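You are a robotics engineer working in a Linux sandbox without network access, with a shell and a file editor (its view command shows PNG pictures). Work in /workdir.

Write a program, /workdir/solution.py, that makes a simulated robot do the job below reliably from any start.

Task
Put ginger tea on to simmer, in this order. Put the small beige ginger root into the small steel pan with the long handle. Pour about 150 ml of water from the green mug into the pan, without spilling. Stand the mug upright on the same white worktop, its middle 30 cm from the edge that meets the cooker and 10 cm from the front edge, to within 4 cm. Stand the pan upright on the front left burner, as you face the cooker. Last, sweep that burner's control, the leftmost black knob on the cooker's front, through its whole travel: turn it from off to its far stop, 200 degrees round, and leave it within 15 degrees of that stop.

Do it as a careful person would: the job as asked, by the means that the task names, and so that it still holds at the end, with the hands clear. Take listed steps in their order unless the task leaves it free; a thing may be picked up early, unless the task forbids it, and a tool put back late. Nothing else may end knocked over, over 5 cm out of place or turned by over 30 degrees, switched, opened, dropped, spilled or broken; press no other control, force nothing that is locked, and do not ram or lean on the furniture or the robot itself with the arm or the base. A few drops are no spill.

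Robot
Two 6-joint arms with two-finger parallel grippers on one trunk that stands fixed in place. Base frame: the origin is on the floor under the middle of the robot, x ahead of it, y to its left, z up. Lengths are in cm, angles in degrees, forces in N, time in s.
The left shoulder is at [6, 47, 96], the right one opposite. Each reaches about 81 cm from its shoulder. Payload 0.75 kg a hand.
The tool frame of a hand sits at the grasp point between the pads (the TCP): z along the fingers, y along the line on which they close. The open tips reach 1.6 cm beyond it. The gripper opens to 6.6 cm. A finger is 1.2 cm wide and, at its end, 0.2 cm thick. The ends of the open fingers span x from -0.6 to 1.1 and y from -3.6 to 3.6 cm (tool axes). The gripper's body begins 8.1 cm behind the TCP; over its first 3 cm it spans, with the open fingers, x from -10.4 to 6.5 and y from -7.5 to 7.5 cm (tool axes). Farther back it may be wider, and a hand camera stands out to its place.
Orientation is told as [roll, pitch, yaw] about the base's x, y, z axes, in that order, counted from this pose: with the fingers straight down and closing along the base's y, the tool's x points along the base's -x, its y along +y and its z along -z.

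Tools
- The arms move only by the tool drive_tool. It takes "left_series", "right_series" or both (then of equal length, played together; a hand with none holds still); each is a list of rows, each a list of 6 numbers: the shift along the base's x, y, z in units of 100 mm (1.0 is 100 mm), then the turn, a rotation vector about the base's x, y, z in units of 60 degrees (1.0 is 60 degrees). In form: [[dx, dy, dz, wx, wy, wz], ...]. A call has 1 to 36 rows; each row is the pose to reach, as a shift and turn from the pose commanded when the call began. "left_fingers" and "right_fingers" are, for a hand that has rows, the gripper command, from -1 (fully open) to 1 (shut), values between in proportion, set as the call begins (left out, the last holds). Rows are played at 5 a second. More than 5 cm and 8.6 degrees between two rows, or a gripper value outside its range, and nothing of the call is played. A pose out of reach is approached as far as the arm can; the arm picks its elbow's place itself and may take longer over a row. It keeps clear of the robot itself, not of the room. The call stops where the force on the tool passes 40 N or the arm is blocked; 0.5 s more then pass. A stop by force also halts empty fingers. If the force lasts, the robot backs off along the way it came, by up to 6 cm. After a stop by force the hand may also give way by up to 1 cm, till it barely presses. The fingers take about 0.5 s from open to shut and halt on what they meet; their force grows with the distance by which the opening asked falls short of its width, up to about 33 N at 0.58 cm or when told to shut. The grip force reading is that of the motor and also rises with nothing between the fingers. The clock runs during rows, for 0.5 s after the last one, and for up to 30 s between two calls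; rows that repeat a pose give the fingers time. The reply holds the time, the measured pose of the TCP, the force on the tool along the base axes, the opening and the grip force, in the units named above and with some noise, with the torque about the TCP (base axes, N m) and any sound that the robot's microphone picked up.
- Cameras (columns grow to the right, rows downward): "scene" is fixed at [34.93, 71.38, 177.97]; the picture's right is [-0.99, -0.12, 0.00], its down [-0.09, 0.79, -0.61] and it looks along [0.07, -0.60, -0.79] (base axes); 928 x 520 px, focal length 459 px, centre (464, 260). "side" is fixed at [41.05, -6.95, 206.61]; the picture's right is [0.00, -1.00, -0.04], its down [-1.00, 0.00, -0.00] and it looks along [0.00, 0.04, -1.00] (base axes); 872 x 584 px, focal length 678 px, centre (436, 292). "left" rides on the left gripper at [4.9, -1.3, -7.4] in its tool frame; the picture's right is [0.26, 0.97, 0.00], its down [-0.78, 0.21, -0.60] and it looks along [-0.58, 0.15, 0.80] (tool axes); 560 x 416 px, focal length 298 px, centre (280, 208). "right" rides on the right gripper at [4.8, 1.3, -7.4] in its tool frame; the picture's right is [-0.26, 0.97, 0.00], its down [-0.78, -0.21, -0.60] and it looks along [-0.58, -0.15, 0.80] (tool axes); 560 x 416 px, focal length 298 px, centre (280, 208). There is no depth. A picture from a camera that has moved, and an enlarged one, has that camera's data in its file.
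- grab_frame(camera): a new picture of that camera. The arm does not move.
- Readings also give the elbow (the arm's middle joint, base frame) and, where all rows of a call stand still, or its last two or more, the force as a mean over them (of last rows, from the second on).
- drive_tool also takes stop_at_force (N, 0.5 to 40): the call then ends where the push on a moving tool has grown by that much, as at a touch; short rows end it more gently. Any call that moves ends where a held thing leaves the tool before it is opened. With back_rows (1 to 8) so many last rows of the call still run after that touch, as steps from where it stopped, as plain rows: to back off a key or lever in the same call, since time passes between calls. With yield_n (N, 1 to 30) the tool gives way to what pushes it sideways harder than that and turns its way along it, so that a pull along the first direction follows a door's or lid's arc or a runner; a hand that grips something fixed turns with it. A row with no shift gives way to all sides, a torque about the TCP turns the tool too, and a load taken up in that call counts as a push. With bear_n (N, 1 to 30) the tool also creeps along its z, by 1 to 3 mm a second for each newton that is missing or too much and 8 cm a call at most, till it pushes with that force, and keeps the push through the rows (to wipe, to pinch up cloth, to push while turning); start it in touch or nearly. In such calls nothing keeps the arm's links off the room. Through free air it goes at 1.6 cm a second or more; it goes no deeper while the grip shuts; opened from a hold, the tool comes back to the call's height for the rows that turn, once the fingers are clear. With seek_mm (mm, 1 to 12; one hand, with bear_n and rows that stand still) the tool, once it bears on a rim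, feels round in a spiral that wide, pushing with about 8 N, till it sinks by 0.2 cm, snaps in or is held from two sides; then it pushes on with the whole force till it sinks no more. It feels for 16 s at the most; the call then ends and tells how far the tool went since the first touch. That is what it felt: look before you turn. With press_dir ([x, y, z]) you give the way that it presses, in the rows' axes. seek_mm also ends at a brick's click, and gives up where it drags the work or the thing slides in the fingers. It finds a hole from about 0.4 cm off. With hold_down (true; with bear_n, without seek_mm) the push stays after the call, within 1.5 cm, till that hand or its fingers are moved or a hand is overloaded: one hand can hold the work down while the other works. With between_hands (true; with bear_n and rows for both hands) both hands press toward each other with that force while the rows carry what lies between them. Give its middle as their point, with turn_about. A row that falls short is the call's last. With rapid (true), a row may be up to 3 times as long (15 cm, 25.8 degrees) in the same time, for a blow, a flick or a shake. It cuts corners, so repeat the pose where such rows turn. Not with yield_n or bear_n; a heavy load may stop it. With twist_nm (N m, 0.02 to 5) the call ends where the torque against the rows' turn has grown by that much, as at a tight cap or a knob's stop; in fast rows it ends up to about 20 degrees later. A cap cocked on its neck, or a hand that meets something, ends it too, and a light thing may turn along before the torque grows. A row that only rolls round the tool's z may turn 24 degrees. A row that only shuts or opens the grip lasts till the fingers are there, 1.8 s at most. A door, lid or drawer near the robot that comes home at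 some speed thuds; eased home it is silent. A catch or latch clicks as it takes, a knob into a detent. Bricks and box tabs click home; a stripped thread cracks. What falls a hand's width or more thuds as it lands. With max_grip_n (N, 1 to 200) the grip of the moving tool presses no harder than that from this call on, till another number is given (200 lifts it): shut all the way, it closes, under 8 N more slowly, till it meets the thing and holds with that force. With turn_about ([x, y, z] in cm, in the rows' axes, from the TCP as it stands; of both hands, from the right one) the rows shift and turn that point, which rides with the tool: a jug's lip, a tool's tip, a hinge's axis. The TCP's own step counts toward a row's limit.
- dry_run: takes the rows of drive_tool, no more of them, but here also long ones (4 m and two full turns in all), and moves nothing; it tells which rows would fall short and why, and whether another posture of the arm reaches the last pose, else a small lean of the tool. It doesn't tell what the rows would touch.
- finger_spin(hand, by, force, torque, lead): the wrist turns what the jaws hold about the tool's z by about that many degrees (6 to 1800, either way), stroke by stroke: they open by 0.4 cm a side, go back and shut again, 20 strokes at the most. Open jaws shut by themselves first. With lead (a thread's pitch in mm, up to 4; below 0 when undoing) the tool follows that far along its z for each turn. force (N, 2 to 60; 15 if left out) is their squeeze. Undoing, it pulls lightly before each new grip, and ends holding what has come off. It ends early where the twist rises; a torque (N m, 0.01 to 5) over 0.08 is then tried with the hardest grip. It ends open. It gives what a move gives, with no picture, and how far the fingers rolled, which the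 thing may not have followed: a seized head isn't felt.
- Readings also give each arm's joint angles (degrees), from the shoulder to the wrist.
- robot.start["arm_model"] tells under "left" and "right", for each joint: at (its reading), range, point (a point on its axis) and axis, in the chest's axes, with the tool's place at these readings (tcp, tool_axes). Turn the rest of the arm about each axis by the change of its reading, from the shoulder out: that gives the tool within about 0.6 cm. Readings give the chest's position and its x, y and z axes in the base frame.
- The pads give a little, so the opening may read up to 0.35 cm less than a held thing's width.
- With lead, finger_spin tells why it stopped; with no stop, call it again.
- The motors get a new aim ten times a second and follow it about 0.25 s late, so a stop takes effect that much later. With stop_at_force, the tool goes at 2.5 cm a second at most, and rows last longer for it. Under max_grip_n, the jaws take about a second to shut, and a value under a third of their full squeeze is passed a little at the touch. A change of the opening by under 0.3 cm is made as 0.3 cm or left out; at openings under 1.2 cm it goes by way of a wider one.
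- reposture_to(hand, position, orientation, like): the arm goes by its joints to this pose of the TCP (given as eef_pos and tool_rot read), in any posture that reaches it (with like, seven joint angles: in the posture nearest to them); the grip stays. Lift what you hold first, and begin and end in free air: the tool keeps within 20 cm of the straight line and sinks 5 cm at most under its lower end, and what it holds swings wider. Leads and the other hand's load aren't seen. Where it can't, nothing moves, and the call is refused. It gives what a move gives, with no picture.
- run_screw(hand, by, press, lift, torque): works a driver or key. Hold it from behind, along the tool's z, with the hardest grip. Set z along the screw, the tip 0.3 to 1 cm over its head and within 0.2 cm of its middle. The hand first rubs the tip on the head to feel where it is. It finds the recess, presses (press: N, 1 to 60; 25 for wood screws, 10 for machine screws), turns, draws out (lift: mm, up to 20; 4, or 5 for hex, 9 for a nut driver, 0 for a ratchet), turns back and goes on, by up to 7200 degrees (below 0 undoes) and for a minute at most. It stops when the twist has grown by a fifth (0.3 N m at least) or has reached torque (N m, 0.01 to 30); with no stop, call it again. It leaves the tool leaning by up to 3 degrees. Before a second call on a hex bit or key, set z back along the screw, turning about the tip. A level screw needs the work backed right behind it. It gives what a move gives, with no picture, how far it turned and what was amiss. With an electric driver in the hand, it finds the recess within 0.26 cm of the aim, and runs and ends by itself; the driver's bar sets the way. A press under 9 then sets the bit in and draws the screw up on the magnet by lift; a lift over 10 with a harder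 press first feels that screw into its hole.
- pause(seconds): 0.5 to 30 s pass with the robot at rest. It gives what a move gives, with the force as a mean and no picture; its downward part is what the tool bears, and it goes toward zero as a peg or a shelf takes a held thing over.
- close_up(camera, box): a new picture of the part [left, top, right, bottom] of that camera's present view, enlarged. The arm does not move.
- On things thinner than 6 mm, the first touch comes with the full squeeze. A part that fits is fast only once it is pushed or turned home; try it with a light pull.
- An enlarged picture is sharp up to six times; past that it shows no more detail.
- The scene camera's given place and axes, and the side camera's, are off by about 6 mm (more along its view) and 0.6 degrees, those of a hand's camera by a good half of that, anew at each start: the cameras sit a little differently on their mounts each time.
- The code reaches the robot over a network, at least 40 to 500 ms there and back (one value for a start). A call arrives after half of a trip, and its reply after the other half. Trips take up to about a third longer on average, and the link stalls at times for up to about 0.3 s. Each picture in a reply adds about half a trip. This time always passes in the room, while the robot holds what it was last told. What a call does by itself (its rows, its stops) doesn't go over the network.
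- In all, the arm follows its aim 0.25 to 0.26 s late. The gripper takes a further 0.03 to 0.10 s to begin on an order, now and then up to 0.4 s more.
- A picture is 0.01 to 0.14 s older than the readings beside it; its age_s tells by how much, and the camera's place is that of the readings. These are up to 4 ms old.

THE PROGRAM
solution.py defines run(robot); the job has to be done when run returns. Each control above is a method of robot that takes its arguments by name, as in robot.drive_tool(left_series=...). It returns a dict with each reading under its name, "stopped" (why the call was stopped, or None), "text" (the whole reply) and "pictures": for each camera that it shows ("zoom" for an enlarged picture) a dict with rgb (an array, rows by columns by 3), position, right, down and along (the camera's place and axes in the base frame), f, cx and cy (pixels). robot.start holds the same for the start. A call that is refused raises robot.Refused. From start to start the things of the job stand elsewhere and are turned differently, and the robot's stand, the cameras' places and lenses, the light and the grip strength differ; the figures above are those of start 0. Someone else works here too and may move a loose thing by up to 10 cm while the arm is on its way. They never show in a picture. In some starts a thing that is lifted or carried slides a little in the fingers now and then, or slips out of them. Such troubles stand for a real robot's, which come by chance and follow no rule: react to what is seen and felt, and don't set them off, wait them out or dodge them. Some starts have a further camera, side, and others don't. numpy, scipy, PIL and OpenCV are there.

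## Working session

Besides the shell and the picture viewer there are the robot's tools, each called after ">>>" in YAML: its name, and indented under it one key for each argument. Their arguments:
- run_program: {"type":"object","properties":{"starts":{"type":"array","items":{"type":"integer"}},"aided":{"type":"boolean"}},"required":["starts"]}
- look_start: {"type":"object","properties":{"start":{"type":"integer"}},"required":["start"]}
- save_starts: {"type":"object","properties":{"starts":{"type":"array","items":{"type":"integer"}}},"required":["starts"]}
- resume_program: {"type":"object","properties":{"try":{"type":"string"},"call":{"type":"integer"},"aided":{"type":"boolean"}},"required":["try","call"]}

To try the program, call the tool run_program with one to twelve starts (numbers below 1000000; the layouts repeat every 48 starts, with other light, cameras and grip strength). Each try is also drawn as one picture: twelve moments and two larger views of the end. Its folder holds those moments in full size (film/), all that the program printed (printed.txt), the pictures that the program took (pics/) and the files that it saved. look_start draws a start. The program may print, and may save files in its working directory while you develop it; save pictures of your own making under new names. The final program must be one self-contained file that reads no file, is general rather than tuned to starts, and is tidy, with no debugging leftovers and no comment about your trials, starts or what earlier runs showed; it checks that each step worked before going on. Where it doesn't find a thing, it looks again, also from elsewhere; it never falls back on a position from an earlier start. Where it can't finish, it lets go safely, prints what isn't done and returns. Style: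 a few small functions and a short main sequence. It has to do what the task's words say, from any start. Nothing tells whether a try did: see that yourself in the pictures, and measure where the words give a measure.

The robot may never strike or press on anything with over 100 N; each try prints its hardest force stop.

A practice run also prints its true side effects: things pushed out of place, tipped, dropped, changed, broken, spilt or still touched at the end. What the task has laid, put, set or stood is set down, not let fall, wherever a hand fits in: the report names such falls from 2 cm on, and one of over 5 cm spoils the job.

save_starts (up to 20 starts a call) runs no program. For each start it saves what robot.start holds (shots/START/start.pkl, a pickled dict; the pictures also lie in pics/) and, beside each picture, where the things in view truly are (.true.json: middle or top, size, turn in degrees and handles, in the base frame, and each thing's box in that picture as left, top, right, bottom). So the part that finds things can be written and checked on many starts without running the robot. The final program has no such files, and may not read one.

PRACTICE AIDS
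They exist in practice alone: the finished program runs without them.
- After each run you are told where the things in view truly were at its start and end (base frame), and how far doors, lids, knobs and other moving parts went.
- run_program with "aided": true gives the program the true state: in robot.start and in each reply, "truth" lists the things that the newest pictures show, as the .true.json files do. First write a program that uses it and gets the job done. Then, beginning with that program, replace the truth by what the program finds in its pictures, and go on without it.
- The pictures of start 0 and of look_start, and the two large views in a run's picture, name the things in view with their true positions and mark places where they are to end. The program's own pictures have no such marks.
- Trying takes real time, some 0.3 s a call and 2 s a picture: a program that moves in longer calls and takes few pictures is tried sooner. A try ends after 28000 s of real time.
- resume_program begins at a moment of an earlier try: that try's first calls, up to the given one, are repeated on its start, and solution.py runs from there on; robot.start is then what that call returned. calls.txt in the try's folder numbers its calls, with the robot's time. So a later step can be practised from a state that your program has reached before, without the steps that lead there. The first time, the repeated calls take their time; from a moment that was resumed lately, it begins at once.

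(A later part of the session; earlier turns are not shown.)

>>> run_program:
  starts: [9,10,22,27,17,24,29,46]

```text
start 9: the program ran to its end; ended at 298 s after 191 calls; force stops 0; side effects: ginger root was let fall 2 cm into its place; picture: runs/046_start9/film.png
truly, at the start (base frame, cm): ginger root middle [34.2, -9.9, 92.4], turned -83.0 degrees; milk pan middle [51.9, -8.1, 96.3], turned -125.0 degrees; mug middle [38.4, 2.9, 96.1], turned 150.0 degrees; left worktop top [44.0, 13.0, 91.4], turned -90.0 degrees; front left ring top [46.5, -36.5, 94.6], turned -90.0 degrees; front left knob middle [26.8, -32.9, 85.3], turned to 0.0 degrees (shut 0.0, open 200.0); burner cap middle [46.5, -36.5, 92.7], turned -90.0 degrees; back left knob middle [26.8, -44.0, 85.3], turned to 0.0 degrees (shut 0.0, open 200.0); pink gerbera middle [71.2, -11.4, 115.6], turned -90.0 degrees; left hob grate middle [58.2, -39.4, 92.7], turned -90.0 degrees
truly, at the end (base frame, cm): ginger root middle [46.0, -37.5, 96.1], turned -40.0 degrees; milk pan middle [41.4, -42.7, 99.5], turned -127.0 degrees; mug middle [40.7, 12.1, 96.1], turned 154.0 degrees; left worktop top [44.0, 13.0, 91.4], turned -90.0 degrees; front left ring top [46.5, -36.5, 94.6], turned -90.0 degrees; front left knob middle [26.8, -32.9, 85.3], turned to 200.0 degrees (shut 0.0, open 200.0); back left knob middle [26.8, -44.0, 85.3], turned to 0.0 degrees (shut 0.0, open 200.0); burner cap middle [46.5, -36.5, 92.7], turned -90.0 degrees; left hob grate middle [58.2, -39.3, 92.7], turned -90.0 degrees; back right knob middle [26.8, -70.0, 85.3], turned to 0.0 degrees (shut 0.0, open 200.0); burner cap middle [46.5, -77.5, 92.7], turned -90.0 degrees
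truly, parts that move: front left knob turns from 0 (shut) to 200 (open) degrees: 0 at the start, 0 to 200 on the way, 200 at the end; back left knob turns from 0 (shut) to 200 (open) degrees: 0 at the start, 0 to 0 on the way, 0 at the end; back right knob turns from 0 (shut) to 200 (open) degrees: 0 at the start, 0 to 0 on the way, 0 at the end; utensil drawer slides from 0 (shut) to 400 (open) mm: 0 at the start, 0 to 0 on the way, 0 at the end; front right knob turns from 0 (shut) to 200 (open) degrees: 0 at the start, 0 to 0 on the way, 0 at the end; oven door turns from 0 (shut) to 88 (open) degrees: -0 at the start, -0 to -0 on the way, -0 at the end
poured 149.12747627509063
Done.

start 10: the program ran to its end; ended at 289 s after 188 calls; force stops 0; side effects: none; picture: runs/046_start10/film.png
truly, at the start (base frame, cm): ginger root middle [34.8, 7.3, 92.4], turned 84.0 degrees; milk pan middle [51.9, 11.9, 96.3], turned -125.0 degrees; mug middle [38.4, 22.9, 96.1], turned 150.0 degrees; left worktop top [44.0, 33.0, 91.4], turned -90.0 degrees; front left ring top [46.5, -16.5, 94.6], turned -90.0 degrees; front left knob middle [26.8, -12.9, 85.3], turned to 0.0 degrees (shut 0.0, open 200.0); burner cap middle [46.5, -57.5, 92.7], turned -90.0 degrees; back right knob middle [26.8, -50.0, 85.3], turned to 0.0 degrees (shut 0.0, open 200.0); front right knob middle [26.8, -61.1, 85.3], turned to 0.0 degrees (shut 0.0, open 200.0); right hob grate middle [58.2, -54.6, 92.7], turned -90.0 degrees; back left knob middle [26.8, -24.0, 85.3], turned to 0.0 degrees (shut 0.0, open 200.0); burner cap middle [46.5, -16.5, 92.7], turned -90.0 degrees; pink gerbera middle [71.2, 8.6, 115.6], turned -90.0 degrees; left hob grate middle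 [58.2, -19.4, 92.7], turned -90.0 degrees; apple middle [65.5, 25.2, 97.5], turned -104.0 degrees; pink gerbera middle [71.4, 13.8, 115.3], turned -90.0 degrees
truly, at the end (base frame, cm): ginger root middle [48.6, -15.1, 96.1], turned 152.0 degrees; milk pan middle [42.2, -23.0, 99.5], turned -128.0 degrees; mug middle [40.7, 32.0, 96.1], turned 162.0 degrees; left worktop top [44.0, 33.0, 91.4], turned -90.0 degrees; front left ring top [46.5, -16.5, 94.6], turned -90.0 degrees; front left knob middle [26.8, -12.9, 85.3], turned to 200.0 degrees (shut 0.0, open 200.0); back right knob middle [26.8, -50.0, 85.3], turned to 0.0 degrees (shut 0.0, open 200.0); burner cap middle [46.5, -57.5, 92.7], turned -90.0 degrees; front right knob middle [26.8, -61.1, 85.3], turned to 0.0 degrees (shut 0.0, open 200.0); right hob grate middle [58.2, -54.6, 92.7], turned -90.0 degrees; back left knob middle [26.8, -24.0, 85.3], turned to 0.0 degrees (shut 0.0, open 200.0); orange middle [64.9, 39.8, 98.0], turned -54.0 degrees; burner cap middle [46.5, -16.5, 92.7], turned -90.0 degrees; left hob grate middle [58.2, -19.3, 92.7], turned -90.0 degrees
truly, parts that move: front left knob turns from 0 (shut) to 200 (open) degrees: 0 at the start, 0 to 200 on the way, 200 at the end; back right knob turns from 0 (shut) to 200 (open) degrees: 0 at the start, 0 to 0 on the way, 0 at the end; front right knob turns from 0 (shut) to 200 (open) degrees: 0 at the start, 0 to 0 on the way, 0 at the end; back left knob turns from 0 (shut) to 200 (open) degrees: 0 at the start, 0 to 0 on the way, 0 at the end; utensil drawer slides from 0 (shut) to 400 (open) mm: 0 at the start, 0 to 0 on the way, 0 at the end; oven door turns from 0 (shut) to 88 (open) degrees: -0 at the start, -0 to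 -0 on the way, -0 at the end
poured 163.55916752751872
STOP stopped in row 15 (right hand): the held thing left the tool; the commanded
STOP stopped in row 12 (right hand): the held thing left the tool; the commanded
STOP stopped in row 9 (right hand): the held thing left the tool; the commanded 
Done.

start 22: the program ran to its end; ended at 375 s after 232 calls; force stops 3, the hardest at 40 N; side effects: ginger root was let fall 4 cm into its place; picture: runs/046_start22/film.png
truly, at the start (base frame, cm): ginger root middle [43.7, 1.2, 92.4], turned -77.0 degrees; milk pan middle [61.9, 1.9, 96.3], turned -125.0 degrees; mug middle [48.4, 12.9, 96.1], turned 150.0 degrees; left worktop top [54.0, 23.0, 91.4], turned -90.0 degrees; front left ring top [56.5, -26.5, 94.6], turned -90.0 degrees; front left knob middle [36.8, -22.9, 85.3], turned to 0.0 degrees (shut 0.0, open 200.0); back right knob middle [36.8, -60.0, 85.3], turned to 0.0 degrees (shut 0.0, open 200.0); back left knob middle [36.8, -34.0, 85.3], turned to 0.0 degrees (shut 0.0, open 200.0); front right knob middle [36.8, -71.1, 85.3], turned to 0.0 degrees (shut 0.0, open 200.0); burner cap middle [56.5, -67.5, 92.7], turned -90.0 degrees; burner cap middle [56.5, -26.5, 92.7], turned -90.0 degrees
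truly, at the end (base frame, cm): ginger root middle [55.9, -26.2, 96.1], turned -34.0 degrees; milk pan middle [50.1, -31.3, 99.5], turned -126.0 degrees; mug middle [49.9, 21.0, 96.1], turned 164.0 degrees; left worktop top [54.0, 23.0, 91.4], turned -90.0 degrees; front left ring top [56.5, -26.5, 94.6], turned -90.0 degrees; front left knob middle [36.8, -22.9, 85.3], turned to 198.4 degrees (shut 0.0, open 200.0); back right knob middle [36.8, -60.0, 85.3], turned to 0.0 degrees (shut 0.0, open 200.0); back left knob middle [36.8, -34.0, 85.3], turned to 0.0 degrees (shut 0.0, open 200.0); front right knob middle [36.8, -71.1, 85.3], turned to 0.0 degrees (shut 0.0, open 200.0); burner cap middle [56.5, -67.5, 92.7], turned -90.0 degrees; burner cap middle [56.5, -26.5, 92.7], turned -90.0 degrees
truly, parts that move: front left knob turns from 0 (shut) to 200 (open) degrees: 0 at the start, 0 to 200 on the way, 198.4 at the end; back right knob turns from 0 (shut) to 200 (open) degrees: 0 at the start, 0 to 0 on the way, 0 at the end; back left knob turns from 0 (shut) to 200 (open) degrees: 0 at the start, 0 to 0 on the way, 0 at the end; front right knob turns from 0 (shut) to 200 (open) degrees: 0 at the start, 0 to 0 on the way, 0 at the end; utensil drawer slides from 0 (shut) to 400 (open) mm: 0 at the start, 0 to 0 on the way, 0 at the end; oven door turns from 0 (shut) to 88 (open) degrees: -0 at the start, -0 to -0 on the way, -0 at the end
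STOP stopped in row 7 (left hand): the force on the tool passed its limit at 40 
STOP stopped in row 7 (left hand): the force on the tool passed its limit at 40 
STOP stopped in row 9 (left hand): the force on the tool passed its limit at 40 
Setback: the mug can't be tilted
poured 150.0895890252525
Done.

start 27: the program ran to its end; ended at 365 s after 232 calls; force stops 0; side effects: none; picture: runs/046_start27/film.png
truly, at the start (base frame, cm): ginger root middle [38.2, 4.4, 92.4], turned -72.0 degrees; milk pan middle [56.9, 6.9, 96.3], turned -125.0 degrees; mug middle [43.4, 17.9, 96.1], turned 150.0 degrees; left worktop top [49.0, 28.0, 91.4], turned -90.0 degrees; front left ring top [51.5, -21.5, 94.6], turned -90.0 degrees; front left knob middle [31.8, -17.9, 85.3], turned to 0.0 degrees (shut 0.0, open 200.0); back right knob middle [31.8, -55.0, 85.3], turned to 0.0 degrees (shut 0.0, open 200.0); burner cap middle [51.5, -62.5, 92.7], turned -90.0 degrees; back left knob middle [31.8, -29.0, 85.3], turned to 0.0 degrees (shut 0.0, open 200.0); front right knob middle [31.8, -66.1, 85.3], turned to 0.0 degrees (shut 0.0, open 200.0); burner cap middle [51.5, -21.5, 92.7], turned -90.0 degrees; right hob grate middle [63.2, -59.6, 92.7], turned -90.0 degrees; left hob grate middle [63.2, -24.4, 92.7], turned -90.0 degrees
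truly, at the end (base frame, cm): ginger root middle [53.5, -18.9, 96.1], turned -48.0 degrees; milk pan middle [49.2, -24.3, 99.5], turned -135.0 degrees; mug middle [46.1, 26.9, 96.1], turned 169.0 degrees; left worktop top [49.0, 28.0, 91.4], turned -90.0 degrees; front left ring top [51.5, -21.5, 94.6], turned -90.0 degrees; front left knob middle [31.8, -17.9, 85.3], turned to 0.0 degrees (shut 0.0, open 200.0); back right knob middle [31.8, -55.0, 85.3], turned to 0.0 degrees (shut 0.0, open 200.0); back left knob middle [31.8, -29.0, 85.3], turned to 0.0 degrees (shut 0.0, open 200.0); front right knob middle [31.8, -66.1, 85.3], turned to 0.0 degrees (shut 0.0, open 200.0); burner cap middle [51.5, -62.5, 92.7], turned -90.0 degrees; burner cap middle [51.5, -21.5, 92.7], turned -90.0 degrees; right hob grate middle [63.2, -59.6, 92.7], turned -90.0 degrees
truly, parts that move: front left knob turns from 0 (shut) to 200 (open) degrees: 0 at the start, 0 to 0 on the way, 0 at the end; back right knob turns from 0 (shut) to 200 (open) degrees: 0 at the start, 0 to 0 on the way, 0 at the end; back left knob turns from 0 (shut) to 200 (open) degrees: 0 at the start, 0 to 0 on the way, 0 at the end; front right knob turns from 0 (shut) to 200 (open) degrees: 0 at the start, 0 to 0 on the way, 0 at the end; utensil drawer slides from 0 (shut) to 400 (open) mm: 0 at the start, 0 to 0 on the way, 0 at the end
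poured 154.90015277606187
Setback: the pan's handle isn't before the fingers
Setback: the pan isn't between the fingers
STOP stopped in row 7 (right hand): the held thing left the tool; the commanded 
Setback: the pan isn't between the fingers
Setback: the pan isn't between the fingers
Not done: the pan onto the burner; the knob to its far stop

start 17: the program ran to its end; ended at 405 s after 270 calls; force stops 6, the hardest at 40 N; side effects: none; picture: runs/046_start17/film.png
truly, at the start (base frame, cm): ginger root middle [39.3, 8.2, 92.4], turned 78.0 degrees; milk pan middle [56.9, 11.9, 96.3], turned -125.0 degrees; mug middle [43.4, 22.9, 96.1], turned 150.0 degrees; left worktop top [49.0, 33.0, 91.4], turned -90.0 degrees; front left ring top [51.5, -16.5, 94.6], turned -90.0 degrees; front left knob middle [31.8, -12.9, 85.3], turned to 0.0 degrees (shut 0.0, open 200.0); back right knob middle [31.8, -50.0, 85.3], turned to 0.0 degrees (shut 0.0, open 200.0); burner cap middle [51.5, -57.5, 92.7], turned -90.0 degrees; front right knob middle [31.8, -61.1, 85.3], turned to 0.0 degrees (shut 0.0, open 200.0); back left knob middle [31.8, -24.0, 85.3], turned to 0.0 degrees (shut 0.0, open 200.0); right hob grate middle [63.2, -54.6, 92.7], turned -90.0 degrees; burner cap middle [51.5, -16.5, 92.7], turned -90.0 degrees
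truly, at the end (base frame, cm): ginger root middle [52.2, -11.7, 96.1], turned 141.0 degrees; milk pan middle [44.7, -21.3, 99.5], turned -124.0 degrees; mug middle [45.8, 33.0, 96.1], turned 162.0 degrees; left worktop top [49.0, 33.0, 91.4], turned -90.0 degrees; front left ring top [51.5, -16.5, 94.6], turned -90.0 degrees; front left knob middle [31.8, -12.9, 85.3], turned to 200.0 degrees (shut 0.0, open 200.0); back right knob middle [31.8, -50.0, 85.3], turned to 0.0 degrees (shut 0.0, open 200.0); front right knob middle [31.8, -61.1, 85.3], turned to 0.0 degrees (shut 0.0, open 200.0); burner cap middle [51.5, -57.5, 92.7], turned -90.0 degrees; back left knob middle [31.8, -24.0, 85.3], turned to 0.0 degrees (shut 0.0, open 200.0); right hob grate middle [63.2, -54.6, 92.7], turned -90.0 degrees
truly, parts that move: front left knob turns from 0 (shut) to 200 (open) degrees: 0 at the start, 0 to 200 on the way, 200 at the end; back right knob turns from 0 (shut) to 200 (open) degrees: 0 at the start, 0 to 0 on the way, 0 at the end; front right knob turns from 0 (shut) to 200 (open) degrees: 0 at the start, 0 to 0 on the way, 0 at the end; back left knob turns from 0 (shut) to 200 (open) degrees: 0 at the start, 0 to 0 on the way, 0 at the end; utensil drawer slides from 0 (shut) to 400 (open) mm: 0 at the start, 0 to 0 on the way, 0 at the end; oven door turns from 0 (shut) to 88 (open) degrees: -0 at the start, -0 to -0 on the way, -0 at the end
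poured 148.16536352492875
STOP stopped in row 7 (right hand): the force on the tool passed its limit at 40
STOP stopped in row 7 (right hand): the force on the tool passed its limit at 40
Setback: the right arm is blocked
STOP stopped in row 8 (right hand): the force on the tool passed its limit at 40
STOP stopped in row 6 (right hand): the force on the tool passed its limit at 40
Setback: the right arm is blocked
STOP stopped in row 15 (right hand): the force on the tool passed its limit at 4
STOP stopped in row 10 (right hand): the held thing left the tool; the commanded
STOP stopped in row 15 (right hand): the force on the tool passed its limit at 4
STOP stopped in row 3 (right hand): the held thing left the tool; the commanded 
Done.

start 24: the program ran to its end; ended at 334 s after 190 calls; force stops 0; side effects: none; picture: runs/046_start24/film.png
truly, at the start (base frame, cm): ginger root middle [33.2, -3.3, 92.4], turned -86.0 degrees; milk pan middle [51.9, 1.9, 96.3], turned -125.0 degrees; mug middle [38.4, 12.9, 96.1], turned 150.0 degrees; left worktop top [44.0, 23.0, 91.4], turned -90.0 degrees; front left ring top [46.5, -26.5, 94.6], turned -90.0 degrees; front left knob middle [26.8, -22.9, 85.3], turned to 0.0 degrees (shut 0.0, open 200.0); back left knob middle [26.8, -34.0, 85.3], turned to 0.0 degrees (shut 0.0, open 200.0); back right knob middle [26.8, -60.0, 85.3], turned to 0.0 degrees (shut 0.0, open 200.0); burner cap middle [46.5, -26.5, 92.7], turned -90.0 degrees; burner cap middle [46.5, -67.5, 92.7], turned -90.0 degrees; left hob grate middle [58.2, -29.4, 92.7], turned -90.0 degrees; right hob grate middle [58.2, -64.6, 92.7], turned -90.0 degrees; front right knob middle [26.8, -71.1, 85.3], turned to 0.0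 degrees (shut 0.0, open 200.0); orange middle [64.9, 29.8, 98.0], turned -54.0 degrees; orange middle [70.2, 35.9, 99.2], turned -110.0 degrees
truly, at the end (base frame, cm): ginger root middle [46.3, -26.2, 96.1], turned -42.0 degrees; milk pan middle [41.9, -32.8, 99.5], turned -127.0 degrees; mug middle [39.7, 22.1, 96.1], turned 147.0 degrees; left worktop top [44.0, 23.0, 91.4], turned -90.0 degrees; front left ring top [46.5, -26.5, 94.6], turned -90.0 degrees; front left knob middle [26.8, -22.9, 85.3], turned to 200.0 degrees (shut 0.0, open 200.0); back left knob middle [26.8, -34.0, 85.3], turned to 0.0 degrees (shut 0.0, open 200.0); back right knob middle [26.8, -60.0, 85.3], turned to 0.0 degrees (shut 0.0, open 200.0); burner cap middle [46.5, -26.5, 92.7], turned -90.0 degrees; burner cap middle [46.5, -67.5, 92.7], turned -90.0 degrees; front right knob middle [26.8, -71.1, 85.3], turned to 0.0 degrees (shut 0.0, open 200.0); left hob grate middle [58.2, -29.3, 92.7], turned -90.0 degrees; right hob grate middle [58.2, -64.6, 92.7], turned -90.0 degrees
truly, parts that move: front left knob turns from 0 (shut) to 200 (open) degrees: 0 at the start, 0 to 200 on the way, 200 at the end; back left knob turns from 0 (shut) to 200 (open) degrees: 0 at the start, 0 to 0 on the way, 0 at the end; back right knob turns from 0 (shut) to 200 (open) degrees: 0 at the start, 0 to 0 on the way, 0 at the end; front right knob turns from 0 (shut) to 200 (open) degrees: 0 at the start, 0 to 0 on the way, 0 at the end; utensil drawer slides from 0 (shut) to 400 (open) mm: 0 at the start, 0 to 0 on the way, 0 at the end; oven door turns from 0 (shut) to 88 (open) degrees: -0 at the start, -0 to -0 on the way, -0 at the end
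poured 173.18029502913754
STOP stopped in row 9 (right hand): the held thing left the tool; the commanded 
Done.

start 29: the program ran to its end; ended at 360 s after 210 calls; force stops 4, the hardest at 40 N; side effects: none; picture: runs/046_start29/film.png
truly, at the start (base frame, cm): ginger root middle [37.8, 11.0, 92.4], turned -84.0 degrees; milk pan middle [56.9, 16.9, 96.3], turned -125.0 degrees; mug middle [43.4, 27.9, 96.1], turned 150.0 degrees; left worktop top [49.0, 38.0, 91.4], turned -90.0 degrees; front left ring top [51.5, -11.5, 94.6], turned -90.0 degrees; front left knob middle [31.8, -7.9, 85.3], turned to 0.0 degrees (shut 0.0, open 200.0); back right knob middle [31.8, -45.0, 85.3], turned to 0.0 degrees (shut 0.0, open 200.0); front right knob middle [31.8, -56.1, 85.3], turned to 0.0 degrees (shut 0.0, open 200.0); burner cap middle [51.5, -52.5, 92.7], turned -90.0 degrees; right hob grate middle [63.2, -49.6, 92.7], turned -90.0 degrees; back left knob middle [31.8, -19.0, 85.3], turned to 0.0 degrees (shut 0.0, open 200.0)
truly, at the end (base frame, cm): ginger root middle [48.9, -12.9, 96.1], turned -28.0 degrees; milk pan middle [45.8, -18.8, 99.5], turned -128.0 degrees; mug middle [45.6, 36.6, 96.1], turned 164.0 degrees; left worktop top [49.0, 38.0, 91.4], turned -90.0 degrees; front left ring top [51.5, -11.5, 94.6], turned -90.0 degrees; front left knob middle [31.8, -7.9, 85.3], turned to 198.3 degrees (shut 0.0, open 200.0); back right knob middle [31.8, -45.0, 85.3], turned to 0.0 degrees (shut 0.0, open 200.0); front right knob middle [31.8, -56.1, 85.3], turned to 0.0 degrees (shut 0.0, open 200.0); burner cap middle [51.5, -52.5, 92.7], turned -90.0 degrees; right hob grate middle [63.2, -49.6, 92.7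], turned -90.0 degrees; back left knob middle [31.8, -19.0, 85.3], turned to 0.0 degrees (shut 0.0, open 200.0)
truly, parts that move: front left knob turns from 0 (shut) to 200 (open) degrees: 0 at the start, 0 to 198.4 on the way, 198.3 at the end; back right knob turns from 0 (shut) to 200 (open) degrees: 0 at the start, 0 to 0 on the way, 0 at the end; front right knob turns from 0 (shut) to 200 (open) degrees: 0 at the start, 0 to 0 on the way, 0 at the end; back left knob turns from 0 (shut) to 200 (open) degrees: 0 at the start, 0 to 0 on the way, 0 at the end; utensil drawer slides from 0 (shut) to 400 (open) mm: 0 at the start, 0 to 0 on the way, 0 at the end; oven door turns from 0 (shut) to 88 (open) degrees: -0 at the start, -0 to -0 on the way, -0 at the end
STOP stopped in row 6 (left hand): the held thing left the tool; the commanded p
Setback: the ginger isn't between the fingers
poured 158.74860377670933
STOP stopped in row 6 (right hand): the force on the tool passed its limit at 40
STOP stopped in row 17 (right hand): the force on the tool passed its limit at 4
STOP stopped in row 12 (right hand): the force on the tool passed its limit at 4
STOP stopped in row 16 (right hand): the force on the tool passed its limit at 4
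Done.

start 46: the program ran to its end; ended at 347 s after 195 calls; force stops 0; side effects: ginger root was let fall 3 cm into its place; picture: runs/046_start46/film.png
truly, at the start (base frame, cm): ginger root middle [39.3, -6.9, 92.4], turned -94.0 degrees; milk pan middle [56.9, -3.2, 96.3], turned -125.0 degrees; mug middle [43.5, 7.9, 96.1], turned 150.0 degrees; left worktop top [49.0, 18.0, 91.4], turned -90.0 degrees; front left ring top [51.5, -31.5, 94.6], turned -90.0 degrees; front left knob middle [31.8, -27.9, 85.3], turned to 0.0 degrees (shut 0.0, open 200.0); burner cap middle [51.5, -31.5, 92.7], turned -90.0 degrees; back left knob middle [31.8, -39.0, 85.3], turned to 0.0 degrees (shut 0.0, open 200.0)
truly, at the end (base frame, cm): ginger root middle [50.2, -31.0, 96.1], turned -52.0 degrees; milk pan middle [46.4, -36.8, 99.5], turned -126.0 degrees; mug middle [45.2, 16.7, 96.1], turned 168.0 degrees; left worktop top [49.0, 18.0, 91.4], turned -90.0 degrees; front left ring top [51.5, -31.5, 94.6], turned -90.0 degrees; front left knob middle [31.8, -27.9, 85.3], turned to 200.0 degrees (shut 0.0, open 200.0); back left knob middle [31.8, -39.0, 85.3], turned to 0.0 degrees (shut 0.0, open 200.0); back right knob middle [31.8, -65.0, 85.3], turned to 0.0 degrees (shut 0.0, open 200.0); burner cap middle [51.5, -31.5, 92.7], turned -90.0 degrees; burner cap middle [51.5, -72.5, 92.7], turned -90.0 degrees; front right knob middle [31.8, -76.1, 85.3], turned to 0.0 degrees (shut 0.0, open 200.0); left hob grate middle [63.1, -34.4, 92.7], turned -90.0 degrees
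truly, parts that move: front left knob turns from 0 (shut) to 200 (open) degrees: 0 at the start, 0 to 200 on the way, 200 at the end; back left knob turns from 0 (shut) to 200 (open) degrees: 0 at the start, 0 to 0 on the way, 0 at the end; back right knob turns from 0 (shut) to 200 (open) degrees: 0 at the start, 0 to 0 on the way, 0 at the end; front right knob turns from 0 (shut) to 200 (open) degrees: 0 at the start, 0 to 0 on the way, 0 at the end; utensil drawer slides from 0 (shut) to 400 (open) mm: 0 at the start, 0 to 0 on the way, 0 at the end; oven door turns from 0 (shut) to 88 (open) degrees: -0 at the start, -0 to -0 on the way, -0 at the end
poured 156.8243782763856
Done.
```

```bash
cd /workdir; ls; ls runs | tail -20; wc -l src/*.py; cat dev/mk.sh; cat runs/046_start27/log.txt | tail -120
```

```text
__pycache__
dev
pics
runs
shots
solution.py
src
start0
040_start43
041_start43
042_start43
043_start43
044_start0
044_start2
044_start3
044_start6
045_start2
045_start21
045_start6
045_start8
046_start10
046_start17
046_start22
046_start24
046_start27
046_start29
046_start46
046_start9
   85 src/a_geom.py
  251 src/b_view.py
  143 src/c_models.py
  250 src/d_arm.py
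   30 src/e_find.py
   94 src/f_kitchen.py
   90 src/g_ginger.py
  171 src/h_mug.py
   89 src/i_pan.py
   64 src/k_knob.py
   40 src/z_main.py
 1307 total
#!/bin/bash
# mk.sh exp.py : src/[a-y]_*.py + dev/x.py + exp ; mk.sh dev : all + aids ; no argument: the final program
cd /workdir
if [ $# -eq 0 ]; then cat src/[a-z]_*.py | grep -v '#dbg$' > solution.py
elif [ "$1" = dev ]; then cat src/[a-z]_*.py dev/x.py > solution.py
else cat src/[a-y]_*.py dev/x.py "$@" > solution.py; fi
python3 -m py_compile solution.py && echo built
locate [('ginger', array([ 39.18,   4.9 ,  91.4 , 108.99]), 0.62), ('mug', array([ 46.05,  17.66,  91.4 , 151.41]), 0.47), ('pan', array([  62.73,   13.51,   91.4 , -125.07]), 0.61)]
inspect ginger [ 38.46   4.68  91.58 109.49] 0.65 [-1.26 -1.77  0.08]
near [ 38.53   4.63  91.67 108.9 ] 0.62 [-1.42 -1.75  0.05]
at ginger [-0.05  0.03  0.04] [ 3.1 -2.4  7.1]
gripped [-0.16 -0.08 -0.16] 2.44
inspect pan [  61.35   12.89   91.45 -125.07] 0.55 [-0.31 -1.15  0.12]
release [0.   0.   3.16] [ 0.13 -0.02  0.62] dip 63
inspect pan [  60.7    14.1    92.15 -125.07] 0.41 [-2.83 -2.59 -0.84]
ginger area 10.347838333737766
inspect mug [ 45.42  17.05  91.4  149.6 ] 0.39 [-1.25 -1.53 -0.53]
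water [ 45.41  17.05  91.45 149.49] 0.35 depth 3.7 0.4 ml 200
inspect pan [  59.49   14.07   92.03 -116.44] 0.6 [1.6  2.26 2.18]
near [ 45.68  16.97  92.45 149.63  -0.04  -0.07] 0.6 [1.51 1.98 0.31]
near [ 45.77  17.02  92.39 149.66  -0.06  -0.13] 0.49 [ 1.83  1.56 -0.46]
 t 86.4 l [ 48.21   9.7  113.93] [  66.8  -85.3 -138.5] F [-14.  10.  -6.] w 0.73 31.7 q [  27.   12.    0.   97.  106.   47. -118.] 
handle 0.1 0.69 watch 0.45 tilt 21.3 slid [-1. -5. -2.] pan [ 2.1 -2.3  0.3] 
handle 0.1 0.69 watch 0.63 tilt 33.6 slid [-0. -1.  0.] pan [ 0.1  0.6 -0.4] 
handle 0.1 0.7 watch 0.65 tilt 37.7 slid [-0. -1. -0.] pan [-0.   0.   0.2] 
handle 0.1 0.68 watch 0.77 tilt 52.3 slid [-0. -0.  0.] pan [0.  0.  0.3] 
handle 0.1 0.69 watch 0.5 tilt 66.3 slid [-1. -2.  0.] pan [0.1 0.2 0.1] 
 t 108.0 l [ 57.48  12.25 111.47] [-118.7  -41.7   45.2] F [-8.  4.  1.] w 0.73 32.1 q [ 22.  31.   0.  87. 135.  64. -94.] 
handle 0.1 0.69 watch 0.45 tilt 70.7 slid [-1. -1.  0.] pan [-0.1 -0.   0.1] 
aimed 70.5
handle 0.1 0.7 watch 0.43 tilt 20.9 slid [-0. -1.  0.] pan [-0.2 -0.3 -0.8] 
over [ 0.13 -0.12  1.72] [1.9 0.5 1.6]
further [ 0.01 -0.08 -0.16] [2.1 0.8 2. ]
 t 127.2 l [41.24 27.81 97.46] [  46.9  -63.9 -161.6] F [2. 1. 2.] w 0.73 31.6 q [   2.   24.    0.  101.   64.   95. -149.] 
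[-0.25 -0.58  0.84] 
rolled [-0.15 -0.16  0.15] 
inspect mug [ 47.5   27.33  91.69 168.84] 0.35 [-2.16  1.16 -1.19]
water [ 47.55  27.31  91.47 168.55] 0.29 depth 7.73 0.19 ml 45
poured 154.90015277606187
burner [ 13.75 -17.75   0.2 ] [0.73] [-4.36  2.1  -0.32]
inspect pan [  59.58   13.64   91.61 -116.33] 0.54 [-3.43  0.19  3.07]
near t 161.2 r [ 48.69  -8.48 100.75] [ 59.3  -2.4 -25.5] F [-7. -3.  2.] w 6.61 0.0 q [34. 17.  0. 97. 68. 27.  5.] 
handle [-1.56 -0.52 -0.13] 0.58 [-2.25  1.29  3.89]
at handle [-0.01 -0.04 -0.05] [-11.1 -11.5   1.6]
grip t 173.1 r [51.22 -0.56 99.24] [ 61.3  -4.1 -25.8] F [-7. -5.  3.] w 2.41 31.5 q [40. 30.  0. 80. 62. 22. 14.] 

lifted t 178.0 r [ 50.06  -3.91 110.83] [ 69.2  -3.4 -25.9] F [16. 14. -6.] w 2.13 31.9 q [37. 18.  0. 82. 63. 28. 17.] 

over [ 0.08 -0.01  1.87] [-0.7 -2.2  2.2]
further [ 0.03 -0.01 -0.08] [-1.  -1.4  3.8]
down 
inspect pan [  53.64  -21.69   95.6  -125.  ] 0.59 [-4.15  2.08 -0.58]
off burner [ 2.61 -0.51  1.  ]
inspect pan [  52.62  -23.32   94.44 -125.  ] 0.64 [-3.03 -3.31  1.99]
near t 211.4 r [ 38.38 -43.45 103.9 ] [ 60.    0.3 -31.3] F [-0. -1.  6.] w 6.61 0.0 q [-26. -14.   0. 128.  64.  74. -19.] 
handle [-1.06  0.04  0.9 ] 0.18 [-5.11 -0.15  1.61]
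Setback: the pan's handle isn't before the fingers
inspect pan [  53.58  -21.77   95.68 -125.  ] 0.59 [-4.14  2.5  -0.15]
off burner [ 2.55 -0.6   1.08]
inspect pan [  52.53  -23.49   94.55 -125.  ] 0.63 [-2.9  -3.43  2.  ]
near t 233.1 r [ 38.32 -43.52 104.05] [ 59.9   0.7 -31. ] F [-2. -2.  6.] w 6.61 0.1 q [-26. -13.   0. 128.  64.  74. -19.] 
handle [-1.05  0.04  0.89] 0.25 [-5.27 -0.29  1.31]
at handle [-0.02 -0.05 -0.03] [-10.8  -2.   -0.5]
grip t 243.7 r [ 42.85 -36.16 103.  ] [ 58.   -0.9 -34.4] F [-8. -2. -1.] w 2.3 31.8 q [ -6. -11.   0. 126.  68.  54. -11.] 

lifted t 248.6 r [ 40.95 -40.25 116.77] [ 67.3   0.8 -34.6] F [  5.   1. -13.] w 2.27 32.1 q [-19. -19.   0. 112.  67.  75.   4.] 

over [0.03 0.01 1.68] [ 0.5 -0.8  5.9]
further [ 0.   -0.01 -0.29] [-5.2 -1.8  1.8]
down 
inspect pan [  54.19  -19.76   95.66 -125.  ] 0.55 [-3.91  2.38 -0.76]
inspect pan [  54.17  -19.81   95.69 -125.  ] 0.57 [-3.86  2.6   0.46]
off burner [3.14 1.36 1.09]
inspect pan [  53.19  -21.58   94.64 -125.  ] 0.63 [-3.02 -3.29  2.13]
near t 282.8 r [ 38.98 -41.71 104.1 ] [ 60.1   0.2 -31.5] F [-2. -2.  6.] w 6.61 0.0 q [-22. -14.   0. 129.  65.  70. -18.] 
handle [ 1.87  1.83 -0.28] 0.25 [-5.22 -0.24  1.49]
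at handle [0.01 0.02 0.03] [-12.2  -2.6  -0.6]
Setback: the pan isn't between the fingers
inspect pan [  54.15  -19.64   95.64 -125.  ] 0.6 [-4.02  2.47 -0.3 ]
off burner [3.12 1.53 1.04]
inspect pan [  53.33  -21.23   94.54 -125.  ] 0.69 [-3.2  -3.13  2.13]
near t 314.6 r [ 39.17 -41.34 104.09] [ 59.7   0.2 -31.8] F [-1. -2.  6.] w 6.61 0.1 q [-21. -14.   0. 129.  65.  69. -16.] 
handle [0.91 1.49 0.1 ] 0.21 [-5.12  0.    1.67]
at handle [ 0.01 -0.03 -0.08] [-10.9  -2.1  -0.3]
STOP stopped in row 7 (right hand): the held thing left the tool; the commanded 
Setback: the pan isn't between the fingers
inspect pan [  54.18  -19.     95.64 -125.  ] 0.6 [-4.    2.4  -0.36]
off burner [3.15 2.18 1.04]
inspect pan [  53.45  -20.49   94.54 -125.  ] 0.66 [-3.16 -3.07  2.31]
near t 345.2 r [ 39.2  -40.62 104.13] [ 59.9  -0.4 -31.3] F [-0. -2.  6.] w 6.61 0.1 q [-19. -14.   0. 129.  66.  68. -17.] 
handle [-1.88 -0.63  1.17] 0.28 [-5.24 -0.05  1.62]
at handle [-0.03 -0.02 -0.09] [-11.   -1.9  -0.9]
Setback: the pan isn't between the fingers
Not done: the pan onto the burner; the knob to its far stop
```

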